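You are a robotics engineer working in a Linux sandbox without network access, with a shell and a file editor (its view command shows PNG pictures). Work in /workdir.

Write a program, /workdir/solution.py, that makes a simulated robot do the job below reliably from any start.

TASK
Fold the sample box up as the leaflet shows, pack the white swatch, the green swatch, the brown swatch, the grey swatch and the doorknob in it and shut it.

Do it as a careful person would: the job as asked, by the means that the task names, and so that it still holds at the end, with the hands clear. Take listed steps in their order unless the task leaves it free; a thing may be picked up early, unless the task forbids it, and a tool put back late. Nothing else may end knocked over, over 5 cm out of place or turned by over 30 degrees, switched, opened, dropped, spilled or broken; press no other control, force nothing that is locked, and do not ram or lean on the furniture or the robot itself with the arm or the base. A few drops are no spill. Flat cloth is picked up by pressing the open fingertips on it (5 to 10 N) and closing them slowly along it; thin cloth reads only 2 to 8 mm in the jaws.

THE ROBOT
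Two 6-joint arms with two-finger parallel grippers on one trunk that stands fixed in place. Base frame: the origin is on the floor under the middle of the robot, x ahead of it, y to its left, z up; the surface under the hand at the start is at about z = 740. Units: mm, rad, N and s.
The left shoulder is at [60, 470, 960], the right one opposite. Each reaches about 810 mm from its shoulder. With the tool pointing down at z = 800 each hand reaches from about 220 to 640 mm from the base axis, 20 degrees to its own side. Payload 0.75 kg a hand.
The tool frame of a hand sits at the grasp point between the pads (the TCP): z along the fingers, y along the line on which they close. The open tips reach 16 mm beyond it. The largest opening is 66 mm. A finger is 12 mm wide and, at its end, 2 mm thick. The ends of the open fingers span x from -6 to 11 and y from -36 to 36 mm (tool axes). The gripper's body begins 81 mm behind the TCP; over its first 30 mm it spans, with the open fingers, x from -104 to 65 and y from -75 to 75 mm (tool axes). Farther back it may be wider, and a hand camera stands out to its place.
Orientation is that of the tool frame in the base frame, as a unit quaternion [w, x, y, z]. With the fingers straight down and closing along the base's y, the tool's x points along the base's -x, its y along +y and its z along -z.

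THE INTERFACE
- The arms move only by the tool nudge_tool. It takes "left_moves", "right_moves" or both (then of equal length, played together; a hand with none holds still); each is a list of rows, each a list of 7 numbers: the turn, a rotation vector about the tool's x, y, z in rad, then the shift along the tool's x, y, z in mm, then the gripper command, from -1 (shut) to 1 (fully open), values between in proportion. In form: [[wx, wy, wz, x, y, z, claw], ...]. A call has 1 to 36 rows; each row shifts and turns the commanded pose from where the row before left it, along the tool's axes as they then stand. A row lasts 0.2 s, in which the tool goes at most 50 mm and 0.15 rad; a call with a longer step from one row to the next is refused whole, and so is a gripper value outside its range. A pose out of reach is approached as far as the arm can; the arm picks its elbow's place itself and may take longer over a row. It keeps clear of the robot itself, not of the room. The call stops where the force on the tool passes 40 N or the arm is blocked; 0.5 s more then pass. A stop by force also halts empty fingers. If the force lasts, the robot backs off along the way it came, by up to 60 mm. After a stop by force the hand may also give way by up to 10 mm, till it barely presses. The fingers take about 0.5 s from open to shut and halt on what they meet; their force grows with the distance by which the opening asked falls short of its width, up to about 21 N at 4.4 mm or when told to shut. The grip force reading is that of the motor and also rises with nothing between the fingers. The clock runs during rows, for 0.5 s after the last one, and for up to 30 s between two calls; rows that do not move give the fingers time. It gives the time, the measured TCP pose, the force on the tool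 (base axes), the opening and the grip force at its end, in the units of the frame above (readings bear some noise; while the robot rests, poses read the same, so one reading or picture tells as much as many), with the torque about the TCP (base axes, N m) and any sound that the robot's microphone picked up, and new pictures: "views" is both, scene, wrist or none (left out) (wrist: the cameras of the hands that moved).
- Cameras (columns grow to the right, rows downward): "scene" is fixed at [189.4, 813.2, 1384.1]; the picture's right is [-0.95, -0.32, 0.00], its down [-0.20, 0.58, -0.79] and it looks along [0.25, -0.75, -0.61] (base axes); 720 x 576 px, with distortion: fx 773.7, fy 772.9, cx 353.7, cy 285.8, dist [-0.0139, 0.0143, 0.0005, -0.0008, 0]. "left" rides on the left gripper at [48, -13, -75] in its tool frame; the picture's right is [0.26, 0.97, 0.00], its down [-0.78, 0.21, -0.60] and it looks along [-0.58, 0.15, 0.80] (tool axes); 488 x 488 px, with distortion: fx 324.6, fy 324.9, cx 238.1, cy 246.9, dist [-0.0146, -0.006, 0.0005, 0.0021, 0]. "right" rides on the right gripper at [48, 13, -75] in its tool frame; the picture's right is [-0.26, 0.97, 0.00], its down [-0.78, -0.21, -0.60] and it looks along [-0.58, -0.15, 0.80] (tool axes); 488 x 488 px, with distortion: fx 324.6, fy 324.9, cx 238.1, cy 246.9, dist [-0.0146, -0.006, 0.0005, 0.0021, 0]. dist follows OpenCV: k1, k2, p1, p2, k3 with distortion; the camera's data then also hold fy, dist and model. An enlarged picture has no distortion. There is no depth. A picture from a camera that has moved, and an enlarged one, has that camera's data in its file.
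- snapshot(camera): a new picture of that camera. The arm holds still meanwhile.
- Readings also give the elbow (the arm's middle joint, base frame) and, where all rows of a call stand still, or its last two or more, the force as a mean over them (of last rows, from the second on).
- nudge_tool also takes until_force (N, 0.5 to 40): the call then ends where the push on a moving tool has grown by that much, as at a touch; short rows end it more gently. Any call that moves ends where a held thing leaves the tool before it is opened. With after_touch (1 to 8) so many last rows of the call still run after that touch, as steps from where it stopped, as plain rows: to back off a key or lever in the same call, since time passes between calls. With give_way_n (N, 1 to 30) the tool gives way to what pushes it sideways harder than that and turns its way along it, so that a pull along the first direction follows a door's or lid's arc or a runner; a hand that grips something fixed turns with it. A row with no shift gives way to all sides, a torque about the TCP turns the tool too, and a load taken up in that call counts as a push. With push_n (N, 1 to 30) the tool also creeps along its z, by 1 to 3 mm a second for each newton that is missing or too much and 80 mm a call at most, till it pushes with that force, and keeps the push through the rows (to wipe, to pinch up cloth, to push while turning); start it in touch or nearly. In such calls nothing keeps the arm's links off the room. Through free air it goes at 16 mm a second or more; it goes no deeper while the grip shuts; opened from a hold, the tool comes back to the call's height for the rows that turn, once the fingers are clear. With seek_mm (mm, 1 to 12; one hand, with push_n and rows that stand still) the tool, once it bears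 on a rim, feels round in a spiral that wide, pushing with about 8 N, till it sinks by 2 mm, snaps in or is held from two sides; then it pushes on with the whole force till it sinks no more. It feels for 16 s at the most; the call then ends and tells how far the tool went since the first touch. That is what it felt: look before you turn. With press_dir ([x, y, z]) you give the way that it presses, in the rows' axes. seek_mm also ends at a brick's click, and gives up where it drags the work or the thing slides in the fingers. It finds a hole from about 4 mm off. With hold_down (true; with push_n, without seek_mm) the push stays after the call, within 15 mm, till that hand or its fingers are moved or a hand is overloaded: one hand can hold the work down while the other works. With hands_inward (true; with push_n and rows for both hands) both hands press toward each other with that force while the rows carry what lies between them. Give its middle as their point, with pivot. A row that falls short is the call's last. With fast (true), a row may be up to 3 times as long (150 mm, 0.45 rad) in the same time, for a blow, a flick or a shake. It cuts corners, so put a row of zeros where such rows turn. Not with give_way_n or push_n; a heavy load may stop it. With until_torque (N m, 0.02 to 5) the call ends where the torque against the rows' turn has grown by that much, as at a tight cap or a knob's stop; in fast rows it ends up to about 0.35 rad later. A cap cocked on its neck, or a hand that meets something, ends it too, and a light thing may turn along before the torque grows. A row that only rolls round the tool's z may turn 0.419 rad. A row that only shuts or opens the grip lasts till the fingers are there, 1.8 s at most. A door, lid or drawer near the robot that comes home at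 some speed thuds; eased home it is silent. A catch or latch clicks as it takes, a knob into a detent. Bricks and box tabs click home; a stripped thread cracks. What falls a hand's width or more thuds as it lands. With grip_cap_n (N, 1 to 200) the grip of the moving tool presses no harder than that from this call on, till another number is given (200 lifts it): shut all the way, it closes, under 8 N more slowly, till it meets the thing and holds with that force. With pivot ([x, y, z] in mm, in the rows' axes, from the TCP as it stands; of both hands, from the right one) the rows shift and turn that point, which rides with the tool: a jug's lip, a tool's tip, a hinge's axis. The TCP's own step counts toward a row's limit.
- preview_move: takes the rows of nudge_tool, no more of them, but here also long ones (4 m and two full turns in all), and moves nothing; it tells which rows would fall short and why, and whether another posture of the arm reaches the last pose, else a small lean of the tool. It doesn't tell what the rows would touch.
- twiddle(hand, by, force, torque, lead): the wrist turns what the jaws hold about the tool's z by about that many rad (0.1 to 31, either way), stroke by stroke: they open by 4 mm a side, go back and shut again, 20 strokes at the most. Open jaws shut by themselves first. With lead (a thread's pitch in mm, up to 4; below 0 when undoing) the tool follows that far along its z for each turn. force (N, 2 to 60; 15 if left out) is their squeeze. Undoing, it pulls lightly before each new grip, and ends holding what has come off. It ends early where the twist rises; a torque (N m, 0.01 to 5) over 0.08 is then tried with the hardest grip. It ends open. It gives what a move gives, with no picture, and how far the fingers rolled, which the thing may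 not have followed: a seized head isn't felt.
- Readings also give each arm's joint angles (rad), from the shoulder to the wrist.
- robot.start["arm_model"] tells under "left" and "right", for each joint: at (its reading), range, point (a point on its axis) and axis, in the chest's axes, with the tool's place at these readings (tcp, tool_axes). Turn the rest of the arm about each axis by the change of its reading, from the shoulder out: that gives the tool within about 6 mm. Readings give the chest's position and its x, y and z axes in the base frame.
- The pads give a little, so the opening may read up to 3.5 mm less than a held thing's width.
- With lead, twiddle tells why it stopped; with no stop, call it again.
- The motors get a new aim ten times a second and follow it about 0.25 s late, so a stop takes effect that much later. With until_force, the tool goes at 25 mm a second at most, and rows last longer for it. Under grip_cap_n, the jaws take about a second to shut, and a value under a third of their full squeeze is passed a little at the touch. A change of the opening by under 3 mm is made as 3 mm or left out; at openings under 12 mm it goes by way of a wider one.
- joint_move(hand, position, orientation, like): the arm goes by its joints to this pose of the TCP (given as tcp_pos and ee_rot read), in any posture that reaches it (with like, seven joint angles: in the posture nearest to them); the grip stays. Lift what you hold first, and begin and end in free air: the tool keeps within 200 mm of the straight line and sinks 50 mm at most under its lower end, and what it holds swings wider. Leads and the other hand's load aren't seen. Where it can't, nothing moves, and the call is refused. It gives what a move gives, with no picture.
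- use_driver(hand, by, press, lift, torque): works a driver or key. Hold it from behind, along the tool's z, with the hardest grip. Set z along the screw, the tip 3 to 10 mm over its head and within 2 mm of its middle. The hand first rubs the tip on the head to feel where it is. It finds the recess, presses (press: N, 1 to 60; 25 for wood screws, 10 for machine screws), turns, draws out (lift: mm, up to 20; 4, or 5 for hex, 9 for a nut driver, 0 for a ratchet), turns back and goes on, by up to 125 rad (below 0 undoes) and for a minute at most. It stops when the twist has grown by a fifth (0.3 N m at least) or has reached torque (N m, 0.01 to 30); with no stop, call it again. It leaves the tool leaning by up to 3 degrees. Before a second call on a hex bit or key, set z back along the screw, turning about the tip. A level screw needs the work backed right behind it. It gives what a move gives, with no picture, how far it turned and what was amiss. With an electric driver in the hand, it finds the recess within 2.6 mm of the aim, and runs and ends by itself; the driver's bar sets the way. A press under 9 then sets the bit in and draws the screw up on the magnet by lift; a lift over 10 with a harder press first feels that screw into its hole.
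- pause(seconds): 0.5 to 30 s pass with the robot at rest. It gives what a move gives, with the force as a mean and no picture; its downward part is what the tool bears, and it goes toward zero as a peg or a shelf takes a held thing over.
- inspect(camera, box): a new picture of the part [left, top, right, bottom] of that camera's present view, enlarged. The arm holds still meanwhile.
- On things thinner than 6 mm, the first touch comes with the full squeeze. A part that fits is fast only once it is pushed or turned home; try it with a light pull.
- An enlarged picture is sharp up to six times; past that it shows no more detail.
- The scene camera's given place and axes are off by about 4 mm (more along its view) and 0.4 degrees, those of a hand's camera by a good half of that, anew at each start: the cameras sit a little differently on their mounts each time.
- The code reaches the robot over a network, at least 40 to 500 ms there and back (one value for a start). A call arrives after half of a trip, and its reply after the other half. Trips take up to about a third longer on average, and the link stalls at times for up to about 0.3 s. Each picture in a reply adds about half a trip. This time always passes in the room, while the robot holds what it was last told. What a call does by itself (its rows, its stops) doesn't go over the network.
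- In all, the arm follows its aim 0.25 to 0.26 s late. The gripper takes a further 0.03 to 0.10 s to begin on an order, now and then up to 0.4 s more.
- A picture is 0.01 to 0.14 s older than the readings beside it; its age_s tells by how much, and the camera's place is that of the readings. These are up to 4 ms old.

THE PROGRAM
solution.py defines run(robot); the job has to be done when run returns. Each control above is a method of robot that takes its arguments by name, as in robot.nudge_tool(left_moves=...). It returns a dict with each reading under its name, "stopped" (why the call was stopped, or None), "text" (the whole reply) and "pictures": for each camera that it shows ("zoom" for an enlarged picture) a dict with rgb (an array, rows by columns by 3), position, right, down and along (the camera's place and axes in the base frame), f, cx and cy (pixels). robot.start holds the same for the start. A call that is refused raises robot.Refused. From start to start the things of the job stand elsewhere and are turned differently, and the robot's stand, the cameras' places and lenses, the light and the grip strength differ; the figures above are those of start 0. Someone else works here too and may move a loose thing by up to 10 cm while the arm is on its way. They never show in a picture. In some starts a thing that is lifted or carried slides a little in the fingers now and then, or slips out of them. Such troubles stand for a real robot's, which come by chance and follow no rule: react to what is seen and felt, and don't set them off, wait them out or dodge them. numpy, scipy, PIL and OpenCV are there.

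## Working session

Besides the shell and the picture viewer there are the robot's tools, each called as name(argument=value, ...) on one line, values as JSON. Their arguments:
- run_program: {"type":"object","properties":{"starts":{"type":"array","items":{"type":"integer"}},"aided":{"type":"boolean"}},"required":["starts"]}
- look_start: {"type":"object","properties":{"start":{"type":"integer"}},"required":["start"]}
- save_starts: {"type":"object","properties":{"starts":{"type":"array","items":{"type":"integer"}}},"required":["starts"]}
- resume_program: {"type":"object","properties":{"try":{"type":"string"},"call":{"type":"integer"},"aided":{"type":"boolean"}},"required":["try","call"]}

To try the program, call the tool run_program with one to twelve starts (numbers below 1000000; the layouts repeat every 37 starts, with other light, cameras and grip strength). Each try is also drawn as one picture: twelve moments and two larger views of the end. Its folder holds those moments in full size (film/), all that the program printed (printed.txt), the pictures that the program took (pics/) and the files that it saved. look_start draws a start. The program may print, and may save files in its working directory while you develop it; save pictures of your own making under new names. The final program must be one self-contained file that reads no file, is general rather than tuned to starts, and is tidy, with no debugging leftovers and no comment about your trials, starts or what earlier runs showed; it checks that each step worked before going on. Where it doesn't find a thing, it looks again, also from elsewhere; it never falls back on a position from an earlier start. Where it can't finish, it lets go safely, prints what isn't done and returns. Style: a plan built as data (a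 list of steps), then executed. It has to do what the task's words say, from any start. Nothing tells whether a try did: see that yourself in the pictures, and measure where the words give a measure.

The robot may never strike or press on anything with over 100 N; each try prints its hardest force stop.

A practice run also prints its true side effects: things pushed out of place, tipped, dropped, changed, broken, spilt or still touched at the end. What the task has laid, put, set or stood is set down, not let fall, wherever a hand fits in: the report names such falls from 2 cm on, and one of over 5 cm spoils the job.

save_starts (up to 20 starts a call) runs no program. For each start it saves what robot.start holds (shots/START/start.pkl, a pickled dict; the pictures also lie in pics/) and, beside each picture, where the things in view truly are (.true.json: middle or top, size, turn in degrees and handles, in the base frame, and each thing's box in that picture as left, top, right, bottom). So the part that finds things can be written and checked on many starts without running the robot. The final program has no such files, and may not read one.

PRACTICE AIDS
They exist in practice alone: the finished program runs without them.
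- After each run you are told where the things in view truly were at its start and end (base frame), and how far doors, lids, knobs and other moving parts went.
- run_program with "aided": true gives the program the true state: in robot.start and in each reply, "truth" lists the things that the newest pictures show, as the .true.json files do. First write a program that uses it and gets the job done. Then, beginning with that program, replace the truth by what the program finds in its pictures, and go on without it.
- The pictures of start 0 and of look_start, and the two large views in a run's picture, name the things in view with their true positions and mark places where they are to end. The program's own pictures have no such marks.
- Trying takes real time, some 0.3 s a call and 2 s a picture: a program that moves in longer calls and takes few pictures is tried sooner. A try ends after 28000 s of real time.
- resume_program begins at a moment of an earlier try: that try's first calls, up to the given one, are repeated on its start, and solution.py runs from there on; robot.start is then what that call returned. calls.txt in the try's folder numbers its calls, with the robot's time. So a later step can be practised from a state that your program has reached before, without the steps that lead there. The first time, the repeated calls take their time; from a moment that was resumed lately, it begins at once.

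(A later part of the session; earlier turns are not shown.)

```bash
cd /workdir && cat src/e_rig.py
```

```text
# ---------------------------------------------------------------------------- moving about

FINGER_BALLS = np.array([(0, 2, 11, 5), (0, 6, -3, 8), (-1, 11, -20, 13), (-3, 15, -42, 19), (-4, 14, -62, 20)])
HAND_BALLS = np.array([(0, -55, -87, 22), (0, -20, -87, 22), (0, 20, -87, 22), (0, 55, -87, 22),
                       (0, 0, -120, 36), (0, 0, -160, 36), (0, 0, -200, 42), (30, 0, -100, 15),
                       (-60, 0, -115, 28), (-95, 0, -117, 28)])
PLATFORM_EDGE, PLATFORM_TOP, EASEL_FOOT, EASEL_HALF_WIDTH = 180, 833, 615, 345
PLATFORM = np.array([(x, y, PLATFORM_TOP) for x, y in ((-200, -620), (184, -620), (184, 620), (-200, 620))])
SIGHT_LEAN = 17.5 * DEG
BOX_VIEWS = [('left', (0, 60), 0), ('right', (0, -120), 0), ('left', (0, 0), 60), ('right', (0, -60), -60),
             ('left', (-60, 120), -60), ('right', (-60, -200), 60)]
DETOURS = [(0, np.inf), (30, np.inf), (70, np.inf), (30, 480), (70, 480), (130, np.inf), (130, 480)]
HOME = {hand: pose(aim(DOWN, [-1, 0, 0]), [290, 0.8 * SHOULDER[hand][1], 980]) for hand in HANDS}


def hand_balls(tool, width, camera_side=0):
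    """Rows of (x, y, z, radius): balls that fill a hand."""
    finger = FINGER_BALLS + [0, width / 2, 0, 0]
    balls = np.vstack([finger, finger * [1, -1, 1, 1], HAND_BALLS, [54, camera_side, -85, 16]])
    return np.c_[place(tool, balls[:, :3]), balls[:, 3]]


def body(arm, tool, q, width):
    """Balls that fill a hand and its arm."""
    shoulder, elbow, wrist = chain(arm.hand, q)[1][1:4]
    parts = np.array([0.2, 0.4, 0.6, 0.8, 1])[:, None]
    return np.vstack([hand_balls(tool, width, arm.mount[1, 3]),
                      np.c_[wrist + (elbow - wrist) * parts, [48, 48, 35, 35, 45]],
                      np.c_[elbow + (shoulder - elbow) * parts, [45] * 5]])


def gap(balls, others):
    if not len(others):
        return np.inf
    return (cdist(balls[:, :3], others[:, :3]) - balls[:, 3:] - others[:, 3]).min()


def room(balls, easel=EASEL_FOOT):
    """The least gap between some balls and the robot's platform, the table and the leaflet's easel."""
    x, y, z, radius = balls.T
    platform = np.hypot(np.maximum(x - PLATFORM_EDGE, 0), np.maximum(z - PLATFORM_TOP, 0)) - radius
    leaflet = np.maximum(easel + 0.3 * (z - TABLE) - x, np.abs(y) - EASEL_HALF_WIDTH) - radius
    return min(platform.min(), leaflet.min(), (z - TABLE - radius + 8)[radius > 20].min())


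def standing_card(box, skip=()):
    points = box.points(skip)
    points = points[points[:, 2] > TABLE + 10]
    return np.c_[points, np.full(len(points), CARD / 2)]


def as_way(item):
    return item if isinstance(item, Way) else Way(item)


Choice = namedtuple('Choice', 'cost hand option balls')


class Rig:
    """Moves the arms about the room and keeps the belief up to date."""

    def __init__(self, robot):
        self.robot, self.reply = robot, robot.start
        self.belief = Belief(robot.start)
        self.arms = self.belief.arms
        self.engaged, self.carrier, self.carried_from = set(), None, None
        self.guesses, self.clicks = [], 0

    @property
    def box(self):
        return self.belief.box()

    def take(self, reply):
        self.reply = reply
        self.clicks += sum(line.count('click') for line in reply['text'].splitlines() if line.startswith('heard'))
        for hand, arm in self.arms.items():
            arm.q = read_joints(reply, hand)

    def width(self, hand):
        return self.reply[f'{hand}_width']

    def body(self, hand):
        arm = self.arms[hand]
        return body(arm, arm.tool(), arm.q, self.width(hand))

    def wait(self, seconds):
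        self.take(self.robot.pause(seconds=seconds))

    def send(self, hand, rows, **options):
        self.take(self.robot.nudge_tool(**{f'{hand}_moves': rows}, **options))

    def move(self, hand, *ways, step=30, hold=1, free=False, grip=200):
        """Takes a hand through waypoints. `free` says that it touches nothing at the end."""
        arm, idle = self.arms[hand], self.arms[OTHER[hand]]
        plan = arm.schedule([as_way(way) for way in ways], step)
        plan, done, before = plan + plan[-1:] * hold, 0, arm.q
        arm.set_off()
        while done < len(plan):
            rows, owners, idle_at = [], [], idle.q
            while done < len(plan) and len(rows) <= 31:
                rows += arm.rows_to(*plan[done])
                owners += [done] * (len(rows) - len(owners))
                done += 1
            self.send(hand, rows, grip_cap_n=grip)
            reason = self.reply['stopped']
            if reason:
                row = re.search(r'row (\d+)', reason)
                done = owners[min(int(row.group(1)), len(owners)) - 1] if row else owners[-1]
                sag, friction = droop(hand, arm.q)
                play = np.abs(arm.play + friction)
                arm.stopped(np.clip(plan[max(done - 1, 0)][0], arm.q + sag - play, arm.q + sag + play))
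                arm.target, arm.force = arm.q, np.zeros(3)
                idle.stopped(idle_at + droop(idle.hand, idle_at)[0])
                self.send(idle.hand, idle.rows_to(idle.target, idle.width, idle.force))
                if 'left the tool' not in reason:
                    raise Trouble(f'the {hand} hand met something hard')
                if self.carrier == hand:
                    raise Trouble(f'something slipped out of the {hand} hand')
        if norm(arm.goal()[:3, 3] - arm.tool()[:3, 3]) > 20:
            raise Trouble(f'the {hand} hand did not get where it was sent')
        arm.learn(before, free)

    def press(self, hand, force):
        """Leans on what the hand touches, from where it is."""
        self.arms[hand].target = self.arms[hand].q
        self.move(hand, Way(force=DOWN * force, rows=3))

    def land(self, hand, tool, force):
        self.move(hand, raised(tool, 14), free=True)
        self.move(hand, raised(tool, -1), step=4)
        self.press(hand, min(force, 10))
        if force > 10:
            self.press(hand, force)

    def leave(self, hand, height):
        """Takes the load off the hand where it is, and lifts it."""
        arm = self.arms[hand]
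        arm.target, tool = arm.q, arm.tool()
        self.engaged.discard(hand)
        self.move(hand, Way(tool, rows=2), Way(raised(tool, 8), step=5), raised(tool, height))

    def rate(self, hand, path, width, clear_of, card, easel):
        """What a path costs in joint range and room, and the balls that it sweeps; None if it won't do."""
        arm, ways = self.arms[hand], [as_way(way) for way in path]
        joints = [arm.joints(way.tool) for way in ways]
        if any(q is None for q in joints):
            return None
        joints = np.array(joints)
        margin = min((joints - JOINT_MIN).min(), (JOINT_MAX - joints).min(),
                     joints[:, 4].min() - 0.15, (joints[:, 2].min() - 0.35) / 2) / DEG
        if margin < 1 or np.abs(np.diff(joints, axis=0)).max(initial=0) > 2:
            return None
        balls = np.vstack([body(arm, way.tool, q, width if way.width is None else way.width)
                           for way, q in zip(ways, joints)])
        gaps = np.array([room(balls, easel), gap(balls, clear_of), gap(balls, card)])
        if (gaps < [-10, 5, -6]).any():
            return None
        return 0.6 * max(15 - margin, 0) + np.maximum([20, 40, 10] - gaps, 0) @ [1, 0.5, 2], balls

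    def choose(self, hands, options, path, width=OPEN, clear_of=(), card=(), easel=EASEL_FOOT):
        """The hand and the option, of a dict of options and their costs, whose path is the easiest."""
        clear_of = np.vstack([np.reshape(clear_of, (-1, 4)), *map(self.body, self.engaged - set(hands))])
        best = None
        for option, cost in sorted(options.items(), key=lambda entry: entry[1]):
            if best and cost >= best.cost:
                break
            ways = path(*option)
            for hand in hands:
                rating = self.rate(hand, ways, width, clear_of, card, easel)
                if rating and (not best or cost + rating[0] < best.cost):
                    best = Choice(cost + rating[0], hand, option, rating[1])
        if not best:
            raise Trouble('there is no way to reach the place')
        return best

    def route(self, hand, goal, rise, farthest):
        """Frames that lead to the goal by the joints, that far above its higher end and drawn in to an x."""
        arm, ends = self.arms[hand], []
        top = max(arm.goal()[2, 3], goal[2, 3]) + rise
        for end in (arm.goal(), goal):
            high = moved(end, [min(farthest - end[0, 3], 0), 0, top - end[2, 3]])
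            ends.append(high if rise and arm.reaches(high) else end)
        first, last = (arm.joints(end) for end in ends)
        if first is None or last is None:
            raise Trouble(f'the {hand} arm cannot reach that far')
        frames, floor = [], min(end[2, 3] for end in ends)
        for part in np.linspace(0, 1, int(np.abs(last - first).max() / 0.2) + 3):
            frame = arm.tool(first + (last - first) * part)
            lifted = raised(frame, max(floor - frame[2, 3], 0))
            frames.append(lifted if arm.reaches(lifted) else frame)
        return frames[1:] if not rise else frames + [goal]

    def travel(self, hand, goal, width=None):
        """Takes a hand to a frame through free air, and the other one out of its way."""
        arm, other, card = self.arms[hand], OTHER[hand], standing_card(self.box)
        span = max(arm.width, width or 0)

        def swept(frames):
            balls = [body(arm, frame, arm.joints(frame), span) for frame in frames]
            if self.carrier == hand:
                balls += [[*place(frame, [0, y, 8]), 16] for frame in frames for y in (-25, 0, 25)]
                balls += [[*place(frame, [x, 0, 8]), 16] for frame in frames for x in (-30, 30)]
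            return np.vstack(balls)

        def gaps(frames):
            balls = swept(frames)
            return np.array([room(balls), gap(balls, card), gap(balls, self.body(other))])

        routes = [self.route(hand, goal, *detour) for detour in DETOURS]
        self.make_room(hand, swept(routes[0]))
        wanted = np.minimum([15, 15, 30], gaps([arm.goal(), goal]) - 3)
        lack = [max((wanted - gaps(frames)).max(), 0) for frames in routes]
        if min(lack) > 15:
            raise Trouble(f'the {hand} arm has no free way')
        self.move(hand, *[Way(frame, width) for frame in routes[np.argmin(lack)]], step=40, free=True)

    def park(self, hand):
        if norm(self.arms[hand].goal()[:3, 3] - HOME[hand][:3, 3]) > 30:
            self.travel(hand, HOME[hand])

    def make_room(self, hand, balls):
        other = OTHER[hand]
        if other not in self.engaged and not np.array_equal(self.arms[other].goal(), HOME[other]):
            if gap(balls, self.body(other)) < 45:
                self.park(other)

    def shot(self, name, reply=None):
        """A picture of a camera, new unless a reply is given, with the robot itself blanked out."""
        reply = reply or self.robot.snapshot(camera=name)
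        shot = Shot(name, reply['pictures'][name], self.arms[name].q if name in HANDS else None)
        to_camera, robot = inverse(self.belief.camera(shot)), np.zeros(shot.redness.shape, 'u1')
        for hand, arm in self.arms.items():
            if hand == name:
                for side in (-1, 1):
                    corners = (FINGER + [0, self.width(hand) / 2, 0]) * [1, side, 1]
                    pixels = shot.pixels(place(to_camera @ arm.tool(), corners))
                    cv2.fillConvexPoly(robot, cv2.convexHull(pixels.astype('i4')), 1)
                continue
            for *centre, radius in self.body(hand):
                seen = place(to_camera, centre)
                if seen[2] > radius + 20:
                    size = int((radius + 6) * shot.focal[0] / seen[2])
                    cv2.circle(robot, shot.pixels(seen).astype(int).tolist(), size, 1, -1)
        slab = clip_near(place(to_camera, PLATFORM))
        if len(slab):
            cv2.fillConvexPoly(robot, shot.pixels(slab).astype('i4'), 1)
        margin = 11 if name == 'scene' or self.belief.gauged else 35
        shot.redness[cv2.dilate(robot, np.ones((margin, margin))) > 0] = np.nan
        return shot

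    def view(self, hand, target, distance, roll=None, tilt=10):
        """Takes a picture in whose open part the target lies, from about that roll and tilt."""
        arm = self.arms[hand]
        heading = np.arctan2(*(target - SHOULDER[hand])[1::-1])

        def path(lean, turn, length):
            line = rot_z(heading) @ rot_y(np.pi - lean * DEG)
            axes = line @ rot_z(turn * DEG) @ rot_y(SIGHT_LEAN)
            return [pose(axes, target - line[:, 2] * length - axes @ arm.mount[:3, 3])]

        roll = np.clip(arm.q[5] / DEG, -60, 60) if roll is None else roll
        options = {(tilt + lean, roll + turn, distance + more): abs(lean) / 8 + abs(turn) / 15 + abs(more) / 20
                   for lean in (-15, 0, 10, 20, 35) for turn in (-90, -45, 0, 45, 90) for more in (-40, 0, 60)}
        choice = self.choose([hand], options, path, card=standing_card(self.box))
        self.travel(hand, path(*choice.option)[0], OPEN)
        return self.shot(hand)

    def foresee(self, folds, spread=5, otherwise=()):
        """Notes the fold angles that a move should leave, and those that it may leave if it fails."""
        self.guesses = otherwise or [{name: self.box.folds[name] for name in folds}]
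        for name, angle in folds.items():
            self.belief.expect(name, angle, spread)

    def look(self, hand):
        """Refines the box's place and folds from where the hand is; tells whether the picture fits."""
        self.belief.loosen(3, 1)
        return self.belief.see(self.shot(hand), self.guesses)

    def find_box(self):
        """Looks for the box afresh, with the scene camera and from above."""
        belief, fitting = self.belief, 0
        for hand in HANDS:
            self.park(hand)
        belief.loosen(50, 12, 5)
        belief.see(self.shot('scene'), self.guesses, (130, 30))
        for hand, (u, v), roll in BOX_VIEWS:
            shot = self.view(hand, place(self.box.frame, [u, v, 30]), 320, roll)
            lost = belief.spread(belief.SPOT.start) > 20
            fitting += bool(belief.see(shot, self.guesses, (130, 30) if lost else (30, 8)))
            if fitting == 2:
                return
        raise Trouble('the box is not to be seen as it should be')

    def check(self, hand):
        """Looks at the box from where the hand is, and from farther off if that shows too little."""
        if self.look(hand):
            return
        for roll in (0, 60, -60):
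            shot = self.view(hand, place(self.box.frame, [0, 0, 30]), 280, roll)
            self.belief.loosen(8, 2, 3)
            if self.belief.see(shot, self.guesses, (30, 8)):
                return
        raise Trouble('the box is not where it was')

    def approach(self, hand, hover, width):
        """Takes a hand to hover(), a frame that depends on the box, and looks at the box from there."""
        before = self.box.spot
        self.travel(hand, hover(), width)
        if self.look(hand) is False:
            self.check(hand)
        if norm(self.box.spot[:2] - before[:2]) > 25:
            raise Trouble('the box has moved')
        if norm(hover()[:3, 3] - self.arms[hand].goal()[:3, 3]) > 6:
            self.travel(hand, hover(), width)

    def let_go(self):
        """Sets down what is carried, and takes both hands off whatever they touch."""
        if self.carrier and self.width(self.carrier) > 20:
            self.travel(self.carrier, raised(self.carried_from, 40))
            self.move(self.carrier, self.carried_from, step=8)
        self.carrier = None
        for hand in sorted(HANDS, key=lambda hand: self.arms[hand].width == 0):
            arm = self.arms[hand]
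            if gap(self.body(hand), standing_card(self.box)) > 40 and arm.tool()[2, 3] > TABLE + 90:
                continue
            arm.target, tool = arm.q, arm.tool()
            width = self.width(hand)
            with suppress(Trouble):
                self.move(hand, Way(tool, min(width + 20, OPEN) if width > 1 else 0, rows=3))
                self.move(hand, backed(tool, 60), step=15)
            with suppress(Trouble):
                self.move(hand, raised(arm.goal(), 60))
        self.engaged.clear()
```

```bash
cd /workdir && cat src/f_fold.py
```

```text
# ---------------------------------------------------------------------------- holding and sliding

FACINGS = (1, -1)
WAYSIDE = np.array([372.0, 5, 0])


def tips(axes, point, across=0, along=0):
    """The tool's frame when its tips, this far across and along from their middle, are at a point."""
    return pose(axes, point - axes @ [TIP_CENTRE + along, across, TIP])


def astride(crease, stance, roll, point, outward=0):
    """The tool's frame with its jaws across a crease, rolled about it by an angle.

    The stance is (place along the crease, lean along it, facing). `point` is y + iz in the crease's
    frame: where the tips are, taken `outward` from their middle.
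    """
    along, lean, facing = stance
    axes = rot_x(roll * DEG) @ rot_y(lean * DEG) @ np.diag([facing, -facing, -1])
    return crease @ tips(axes, [along, point.real, point.imag], -facing * outward, 5 * facing * np.sign(lean))


def stances(places, leans, lean_cost):
    return {(along, lean, facing): 0.3 * rank + lean_cost * abs(lean)
            for rank, along in enumerate(places) for lean in leans for facing in FACINGS}


def seated(job, hand, crease, stance, depth):
    """With the inner tip on the card: the crease's frame as if that tip were at `depth`, and its true depth."""
    planned = astride(crease, stance, 0, -depth + 1j, -OPEN / 2)
    tip = place(inverse(planned) @ crease, [stance[0], -depth, 1])
    along, y, z = place(inverse(crease) @ job.arms[hand].tool(), tip)
    return crease @ pose(at=[along - stance[0], y + depth, z - 1]), -y


def pinch(job, hand, tool):
    """Goes to a frame astride a flap and shuts the jaws on it."""
    job.move(hand, tool, step=15, free=True)
    job.move(hand, Way(width=0, rows=3), hold=2)
    if not 0.8 < job.width(hand) < 9:
        raise Trouble('the fingers have missed the card')


def hold_down(job, hand, spots, clear_of, force):
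    """Keeps the box in place with shut fingertips, at one of some spots of its flat parts."""
    def path(rank, tilt, swing, roll):
        point = place(job.box.frame, [*spots[rank], CARD])
        heading = np.arctan2(*(point - SHOULDER[hand])[1::-1])
        axes = rot_z(heading + swing * DEG) @ rot_y(np.pi - tilt * DEG) @ rot_z(roll * DEG)
        tool = raised(tips(axes, point), np.abs(axes[2, :2]) @ [5, 2])
        return [raised(tool, 70), tool]

    options = {(rank, tilt, swing, roll): 0.3 * rank + 0.08 * tilt + 0.005 * abs(roll)
               for rank in range(len(spots)) for tilt in (10, 20, 30, 40) for swing in (-40, -20, 0, 20, 40)
               for roll in (0, 90, -90, 150, -150)}
    option = job.choose([hand], options, path, 0, clear_of, standing_card(job.box)).option
    job.approach(hand, lambda: path(*option)[0], 0)
    job.land(hand, path(*option)[1], force)
    job.engaged.add(hand)


def slide(job, station):
    """Takes the box by a raised side wall and slides it to a spot, or first to where both hands reach it."""
    goals = [station] + [WAYSIDE] * int(norm(job.box.spot[:2] - WAYSIDE[:2]) > 15)

    def astride_wall(wall, stance):
        angle = job.box.folds[wall]
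        return astride(job.box.crease(wall), stance, angle - 90, 24 * turned(angle))

    def path(rank, wall, *stance):
        box = job.box
        grasp = inverse(box.frame) @ astride_wall(wall, stance)
        frames = [on_table(box.spot + (goals[rank] - box.spot) * part) @ grasp for part in np.linspace(0, 1, 5)]
        return [raised(frames[0], 60), *frames, raised(frames[-1], 60)]

    options = {}
    for wall in SIDES:
        card = standing_card(job.box, (wall,))
        for stance, cost in stances((0, 20, -20, 40, -40, 60, -60, 72, -72), range(-30, 31, 10), 0.15).items():
            if job.box.folds[wall] > 55 and gap(hand_balls(astride_wall(wall, stance), 30), card) > 3:
                options.update({(rank, wall, *stance): 30 * rank + cost for rank in range(len(goals))})
    _, hand, option, balls = job.choose(HANDS, options, path, 40)
    job.make_room(hand, balls)
    job.approach(hand, lambda: path(*option)[0], 43)
    _, grasp, *frames, above = path(*option)
    pinch(job, hand, grasp)
    job.belief.loosen(8, 3)
    job.move(hand, *[raised(frame, 1) for frame in frames], step=8)
    job.belief.mean[Belief.SPOT] = goals[option[0]]
    job.move(hand, Way(width=33, rows=3), above)
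    job.check(hand)


def bring_box(job, station):
    """Sees to it that the box lies at a station (x, y, yaw in degrees)."""
    goal = np.array(station) * [1, 1, DEG]
    for _ in range(4):
        off = job.box.spot - goal
        if norm(off[:2]) < 10 and abs(off[2]) < 4 * DEG:
            return
        slide(job, goal)
    raise Trouble('the box does not follow the hand')


# ---------------------------------------------------------------------------- creasing flaps

SIDES = ('near side', 'far side')
Flap = namedtuple('Flap', 'length places last_stroke goal')
FLAPS = {
    'near side': Flap(51, (0, 20, -20, 40, -40, 60, -60, 72, -72), 137, 74),
    'far side': Flap(51, (0, -20, 20, -40, 40, -60, 60), 137, 74),
    'top': Flap(50.1, (-15, 0, 15), 122, 54),
    'near wing': Flap(42.5, (-235, -250, -220), 164, 92),
    'far wing': Flap(42.5, (250, 235, 265), 164, 92),
    'tuck': Flap(42.7, (0, 15, -15), 122, 59),
}
TOP_WIDTH = 6.8
STEEPEST_ROLL = 45


def bend_of(box, name):
    """A flap's angle; the top of the front wall and the inner wall count as one flap."""
    return box.folds[name] + (box.folds['inner'] if name == 'top' else 0)


def creased(job, name):
    return bend_of(job.box, name) >= FLAPS[name].goal


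def section(name, angle):
    """The root and the edge of a flap's outer face, as y + iz in its crease's frame."""
    root = TOP_WIDTH * turned(angle / 2) if name == 'top' else 0
    return root + turned(angle) * (np.array([0, FLAPS[name].length]) - 0.5j * CARD)


def opening(name, angle, depth, roll):
    """The opening at which the outer finger meets a flap, with the inner tip `depth` inside its crease."""
    root, edge = (section(name, angle) + depth - 0.5j * CARD) * turned(-roll)
    at_tip = np.interp(0, [root.imag, edge.imag], [root.real, edge.real]) if root.imag < 0 < edge.imag else -np.inf
    return max(edge.real - edge.imag * np.tan(5 * DEG), at_tip)


def first_roll(angle):
    return np.interp(angle, [1, 4, 12, 40], [-2.6, -2.2, 0, 3])


def stroke_depth(name, angle):
    """How far inside the crease the inner tip can stand, with the outer one clear of the flap's edge."""
    margin = 4.5 if name == 'top' else 6.5 if angle < 20 else 4
    deepest = 11 if angle < 5 else FLAPS[name].length * (0.8 if FLAPS[name].last_stroke < 160 else 0.88)
    return min(OPEN - section(name, angle)[1].real - margin, deepest)


def stroke_rolls(name, depth, start, end):
    """(angle, roll) pairs at which the outer finger carries the flap's edge along without sliding."""
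    def edge(angle):
        return section(name, angle)[1] + depth - 0.5j * CARD

    first = first_roll(start)
    height = max((edge(start) * turned(-first)).imag, 0)
    for angle in np.linspace(start, end, max(2, int((end - start) / 6) + 1)):
        roll = (np.angle(edge(angle)) - np.arcsin(min(1, height / abs(edge(angle))))) / DEG
        least = np.interp(angle - start, [0, 35], [first, STEEPEST_ROLL]) if start > 45 else first
        yield angle, np.clip(roll, least, STEEPEST_ROLL)


def stroke(job, hand, name, stance):
    """Bends a flap further: the inner fingertip pins the card while the hand rolls round it."""
    start, crease = bend_of(job.box, name), job.box.crease(name)
    if start < 26:
        end, grip, squeeze, dwell = (25 if start < 5 and name != 'top' else start + 49), 7, 8, 3
    elif start < 50:
        end, grip, squeeze, dwell = 120, 12, 4, 1
    else:
        end, grip, squeeze, dwell = FLAPS[name].last_stroke, 200, 0, 5
    depth = stroke_depth(name, start)

    def at(roll, width):
        return astride(crease, stance, roll, -depth + 1j, -width / 2)

    job.move(hand, raised(at(first_roll(start), OPEN), section(name, start)[1].imag + 14))
    job.land(hand, at(first_roll(start), OPEN), 22)
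    crease, true_depth = seated(job, hand, crease, stance, depth)
    away = max(unit((crease[:3, 3] - SHOULDER[hand]) * [1, 1, 0]) @ crease[:3, 1], 0)
    ways = []
    for angle, roll in stroke_rolls(name, true_depth, start, end):
        width = opening(name, angle, true_depth, roll)
        if start < 50:
            force = DOWN * (24 + 5 * away - 4 * (end > 100)) - crease[:3, 1] * (3 + 5 * away)
        else:
            force = DOWN * np.interp(angle, [90, 150], [17, 22])
        ways.append(Way(at(roll, width), width - squeeze, force))
    springs_to = max(0.59 * end - (13 if name == 'top' else 0.5 if dwell > 3 else 5.5), start)
    job.foresee({name: springs_to - (bend_of(job.box, name) - job.box.folds[name])}, 3 + 0.12 * (springs_to - start))
    job.move(hand, replace(ways[0], force=DOWN * 20, rows=2), step=3, hold=3, grip=grip)
    job.move(hand, *ways[1:], step=7, hold=2, grip=grip)
    job.wait(dwell)
    width = min(job.width(hand) + 25, OPEN)
    tip = inverse(crease) @ job.arms[hand].tool() @ inverse(ways[-1].tool) @ crease
    crease = crease @ pose(at=[0, place(tip, [stance[0], -depth, 1])[1] + depth, 0])
    job.move(hand, Way(at(roll, width), width, DOWN * 10), Way(at(3, OPEN), OPEN, DOWN * 10), step=8)
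    job.leave(hand, section(name, springs_to)[1].imag + 14)
    aside = moved(job.arms[hand].goal(), crease[:3, :3] @ [0, -35, 10])
    if springs_to > 55 and job.arms[hand].reaches(aside):
        job.move(hand, aside)
    job.belief.loosen(2, 1)
    job.check(hand)


def crease_path(job, name, stance):
    """Where the hand waits above a flap, and the extremes of its strokes."""
    crease, angle, deepest = job.box.crease(name), bend_of(job.box, name), stroke_depth(name, FLAPS[name].goal - 15)
    frames = [astride(crease, stance, roll, 1.5j - depth, -width / 2) for roll, depth, width in
              ((-2.6, stroke_depth(name, angle), 66), (20, 9, 66), (45, 9, 50), (45, deepest, 45), (45, deepest, 10))]
    return [raised(frames[0], section(name, angle)[1].imag + 50), *frames]


def choose_crease(job, name):
    options = stances(FLAPS[name].places, range(-30, 31, 6), 0.5)
    return job.choose(HANDS, options, lambda *stance: crease_path(job, name, stance))


def crease_flap(job, name):
    """Creases a flap stroke by stroke, until it stays at its angle."""
    _, hand, stance, balls = choose_crease(job, name)
    job.make_room(hand, balls)
    job.approach(hand, lambda: crease_path(job, name, stance)[0], OPEN)
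    for _ in range(8):
        if creased(job, name):
            return
        hover = crease_path(job, name, stance)[0]
        if norm(hover[:2, 3] - job.arms[hand].goal()[:2, 3]) > 85 or job.arms[hand].goal()[2, 3] > TABLE + 130:
            job.travel(hand, hover, OPEN)
        stroke(job, hand, name, stance)
    raise Trouble(f'the {name} does not stay up')


def first_side(job):
    """Raises the side wall that is easier to reach where the blank lies, to have a handle on it."""
    costs = {}
    for name in SIDES:
        with suppress(Trouble):
            costs[name] = choose_crease(job, name).cost - 0.5 * job.box.folds[name]
    if not costs:
        raise Trouble('neither side wall can be reached')
    crease_flap(job, min(costs, key=costs.get))


def turn_ear(job, name, hand, end, spots):
    """Pinches an ear and swings it in past square, while the other hand holds the blank."""
    side, height = PANELS[name].parent, 15 if end < 140 else 31

    def frames(facing, lean, angles):
        for angle in angles:
            flap = job.box.folded({side: 89, name: angle}).flap(name)
            point = place(flap, [np.sign(flap[2, 0]) * (PANELS[side].crease + height), 42, 0])
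            z = DOWN + unit((point - SHOULDER[hand]) * [1, 1, 0]) * np.tan(lean * DEG)
            yield tips(aim(z - flap[:3, 2] * (z @ flap[:3, 2]), flap[:3, 1] * facing), point)

    def path(facing, lean):
        swing = list(frames(facing, lean, np.linspace(job.box.folds[name], end, 12)))
        return [raised(swing[0], 75 - height), *swing]

    options = {(facing, lean): 0.1 * lean for facing in FACINGS for lean in (0, 12, 24)}
    _, _, option, balls = job.choose([hand], options, path, 30)
    hold_down(job, OTHER[hand], spots, balls, 16)
    job.approach(hand, lambda: path(*option)[0], 43)
    _, grasp, *swing = path(*option)
    pinch(job, hand, grasp)
    rest = 0.58 * end
    job.foresee({name: rest})
    job.move(hand, *swing, step=10)
    job.wait(5)
    back = list(frames(*option, np.linspace(end, rest + 3, 5)))
    job.move(hand, *back[1:], Way(width=23, rows=3), Way(raised(back[-1], 85 - height), step=25), step=12)
    job.check(hand)
    job.leave(OTHER[hand], 80)
    if job.box.folds[name] < rest - 20:
        raise Trouble(f'the {name} has not stayed in')


# ---------------------------------------------------------------------------- the double front wall

WALL_HEIGHT, FORK_PLACE = 51.2, 40
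LOCKED = {'front': 89.5, 'top': 90, 'inner': 90, 'near side': 89.5, 'far side': 89.5,
          'near front ear': 90, 'far front ear': 90}
SPRUNG = [{'front': front, 'top': top, 'inner': inner, 'near side': 78, 'far side': 78,
           'near front ear': 78, 'far front ear': 78}
          for front in (35, 52) for top, inner in ((40, 0), (60, 0), (60, 30), (60, 55))]


class Brace:
    """A hand that stands astride a side wall and holds it upright, so that its ear lies low."""
    DEPTH = 35

    def __init__(self, job, hand, name, places, clear_of):
        def path(roll, *stance):
            return [astride(job.box.crease(name), stance, roll, 1.5j - self.DEPTH, -width / 2)
                    for width in (OPEN, opening(name, 90, self.DEPTH, roll))]

        options = {(roll, *stance): cost + 0.1 * roll for roll in (6, 15, 25)
                   for stance, cost in stances(places, range(-30, 31, 10), 0.1).items()}
        option = job.choose([hand], options, path, 60, clear_of, standing_card(job.box, (name,))).option
        job.approach(hand, lambda: raised(path(*option)[0], 70), OPEN)
        job.land(hand, path(*option)[0], 20)
        job.engaged.add(hand)
        self.job, self.hand, self.name, self.roll, self.stance = job, hand, name, option[0], option[1:]
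        self.crease, self.depth = seated(job, hand, job.box.crease(name), self.stance, self.DEPTH)

    def way(self, width, force):
        return Way(astride(self.crease, self.stance, self.roll, 1j - self.DEPTH, -width / 2), width, force)

    def hold(self, angle, press=20, push=0):
        """Holds the wall at an angle, pressing the floor down and pushing it towards the front."""
        way = self.way(opening(self.name, angle, self.depth, self.roll), self.job.box.frame[:3, :3] @ [0, push, -press])
        self.job.move(self.hand, replace(way, width=way.width + 1.5, rows=2), step=3)
        self.job.belief.expect(self.name, angle - 3, 3)

    def place(self):
        return place(self.job.arms[self.hand].tool(), [TIP_CENTRE, 0, TIP])[:2]

    def release(self):
        self.job.move(self.hand, self.way(OPEN, DOWN * 12), step=5)
        self.job.leave(self.hand, 80)


def at_front(job, facing, outer_tip, roll, width, force=0j):
    """A waypoint astride the front wall; the tip and the force are y + iz in its crease's frame."""
    crease = job.box.crease('front')
    return Way(astride(crease, (FORK_PLACE, 0, facing), roll, outer_tip, width / 2), width,
               crease[:3, :3] @ [0, force.real, force.imag])


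def under_front(job, facing, angle, force):
    """The outer tip of the open jaws holds the front wall at an angle."""
    return at_front(job, facing, turned(angle) * (43 - 0.5j * CARD), np.interp(angle, [50, 80], [-53, -58]), OPEN, force)


def over_front(job, facing, angle, reach, height, force):
    """The outer tip holds the front wall upright; the inner one has the inner wall rolled to an angle."""
    top = WALL_HEIGHT + TOP_WIDTH * turned(min(88, angle - 8))
    outer_tip = CARD / 2 + 1j * height
    span = outer_tip - 1j * (top + turned(angle) * (reach - 0.5j * CARD))
    return at_front(job, facing, outer_tip, min(np.angle(span) / DEG, 0), abs(span), force)


def entry_path(job, facing):
    """The outer finger slips under the front wall and raises it."""
    entry = turned(job.box.folds['front']) * (43 - 17j)
    entry = entry.real + 1j * max(entry.imag, 6)
    return ([at_front(job, facing, entry + offset, -52, OPEN) for offset in (35 + 65j, 35 + 27j, 0)]
            + [under_front(job, facing, 62, -4 + 2j), under_front(job, facing, 80, -8 + 2j)])


def fork_path(job, facing):
    """With the front wall upright, the inner finger lays its top level."""
    return [over_front(job, facing, 60, 28, 41, -10 + 0j), over_front(job, facing, 70, 30, 38, -8 - 12j)]


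def roll_path(job, facing):
    """The jaws close and stand up, and so roll the inner wall down over the ears."""
    keys = ((95, 32, 34, -1 - 6j), (115, 33, 30, -1 - 8j), (130, 34, 26, -1 - 9j), (145, 35, 22, -9j))
    return [over_front(job, facing, *key) for key in keys] + [at_front(job, facing, 1.5 + 16j, 0, 28, -3j)]


def lift_path(job, facing):
    """The front wall is drawn up by the inner wall."""
    box, frames = job.box, []
    for part in np.linspace(0, 1, 8):
        front, top = box.folds['front'], box.folds['top']
        flap = box.folded({'front': front + (72 - front) * part, 'top': top - 5 * part}).flap('inner')
        frames.append(tips(aim(-flap[:3, 1], flap[:3, 0] * facing), place(flap, [-30, 26, 0])))
    return [backed(frames[0], 45), *frames]


def lift_front(job, hand, facing):
    job.approach(hand, lambda: lift_path(job, facing)[0], 43)
    _, *frames = lift_path(job, facing)
    pinch(job, hand, frames[0])
    job.foresee({'front': 35, 'top': job.box.folds['top'] - 3}, 4)
    job.move(hand, *frames[1:], step=10)
    job.wait(5)
    away = backed(frames[-4], 45)
    job.move(hand, *frames[-2:-5:-1], Way(width=43, rows=3), Way(away, step=25), raised(away, 30), step=12)
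    job.check(hand)
    if job.box.folds['front'] < 22:
        raise Trouble('the front wall has not come up')


def stand_front(job, hand, facing, brace):
    """Pushes the front wall against the side wall's end, harder and harder, as the box gives way."""
    job.approach(hand, lambda: entry_path(job, facing)[0].tool, OPEN)
    _, lower, *ways = entry_path(job, facing)
    job.engaged.add(hand)
    job.foresee({'front': 86, 'top': 73, 'inner': 3, 'near front ear': 100, 'far front ear': 90}, 4, SPRUNG)
    job.move(hand, replace(lower, step=15), ways[0], step=7)
    held_at, lag = brace.place(), np.inf
    job.move(hand, *ways[1:], step=7)
    for force in (10, 13, 16, 19, 22):
        job.move(hand, replace(under_front(job, facing, 90.5, 2j - force), rows=2), step=5)
        job.wait(2)
        job.belief.mean[Belief.SPOT][:2] += brace.place() - held_at
        held_at = brace.place()
        lag = (job.arms[hand].tool() - under_front(job, facing, 90.5, 0j).tool)[:3, 3] @ job.box.frame[:3, 1]
        if lag < 3:
            break
    if lag > 6:
        raise Trouble('the front wall does not come upright')
    job.wait(3)


def follow(job, hand, ways):
    """Rolls the inner wall along a path, and checks that the jaws could close on the way."""
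    job.move(hand, *ways, step=7)
    if job.width(hand) > ways[-1].width + 7:
        raise Trouble('the inner wall does not roll over')


def squeeze_tabs(job, hand, facing):
    """Draws the inner wall's foot along the floor, easing its load, until the tabs are over their slots."""
    job.move(hand, at_front(job, facing, 1.5 + 5j, 0, 29, -2 - 6j), step=4, hold=3)
    tip = place(inverse(job.box.crease('front')) @ job.arms[hand].tool(), [0, 0, TIP])
    outer_tip = 1.5 + 1j * tip[2]
    for width, force in ((22, 0j), (20, 10j), (16, 10 + 12j), (12, 20 + 12j), (10, 22 + 16j),
                         (10, 25 + 18j), (10, 27 + 12j), (10, 27 + 20j)):
        job.move(hand, replace(at_front(job, facing, outer_tip, 0, width, force), width=0), step=4, hold=3)
        job.wait(3)
        if job.width(hand) < 5:
            raise Trouble('the inner wall has slipped from the fingers')
        if job.width(hand) < 12:
            job.move(hand, replace(at_front(job, facing, outer_tip - 2j, 0, 10, -14j), width=0), step=4, hold=3)
            return
    raise Trouble('the tabs have not reached their slots')


def roll_front(job, hand):
    """Raises the front wall and rolls the inner wall over both ears until its tabs click home."""
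    helper, options, flat = OTHER[hand], {(facing,): 0 for facing in FACINGS}, job.box.folds['front'] < 22

    def whole_path(facing):
        return entry_path(job, facing)[2:] + fork_path(job, facing) + roll_path(job, facing)

    lift = job.choose([hand], options, lambda facing: lift_path(job, facing), 30) if flat else None
    _, _, (facing,), balls = job.choose([hand], options, whole_path)
    early = np.vstack([hand_balls(way.tool, way.width) for way in entry_path(job, facing) + fork_path(job, facing)])
    brace = Brace(job, helper, 'far side', (20, 35, 0), np.vstack([early, lift.balls]) if flat else early)
    brace.hold(89)
    if flat:
        lift_front(job, hand, *lift.option)
    brace.hold(90, 27, 5)
    stand_front(job, hand, facing, brace)
    follow(job, hand, fork_path(job, facing))
    brace.hold(92, 27, 3)
    job.wait(3)
    brace.release()
    job.belief.loosen(7, 2, 3)
    brace = Brace(job, helper, 'near side', (-20, -35, 0), balls)
    if job.box.folds['front'] < 70:
        raise Trouble('the front wall has fallen back')
    brace.hold(92)
    follow(job, hand, roll_path(job, facing))
    job.foresee({**LOCKED, 'top': 97, 'inner': 50}, 2, SPRUNG)
    brace.release()
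    hold_down(job, helper, [(FORK_PLACE + u, v) for u, v in ((0, 20), (0, 0), (0, -20), (-20, -20))], (), 32)
    squeeze_tabs(job, hand, facing)
    job.foresee(LOCKED, 1, SPRUNG)
    job.move(hand, Way(width=40, rows=3))
    job.leave(hand, 80)
    job.belief.loosen(4, 2)
    job.check(hand)
    if job.box.folds['front'] < 80:
        raise Trouble('the front wall has sprung open')

    def on_top():
        return at_front(job, facing, -3.4 + 54j, 0, 0).tool

    job.move(hand, Way(raised(on_top(), 25), 0, rows=3))
    job.land(hand, on_top(), 30)
    job.wait(3)
    job.leave(hand, 70)
    job.leave(helper, 80)
    job.check(hand)
    if job.box.folds['front'] < 80:
        raise Trouble('the front wall has sprung open')
```

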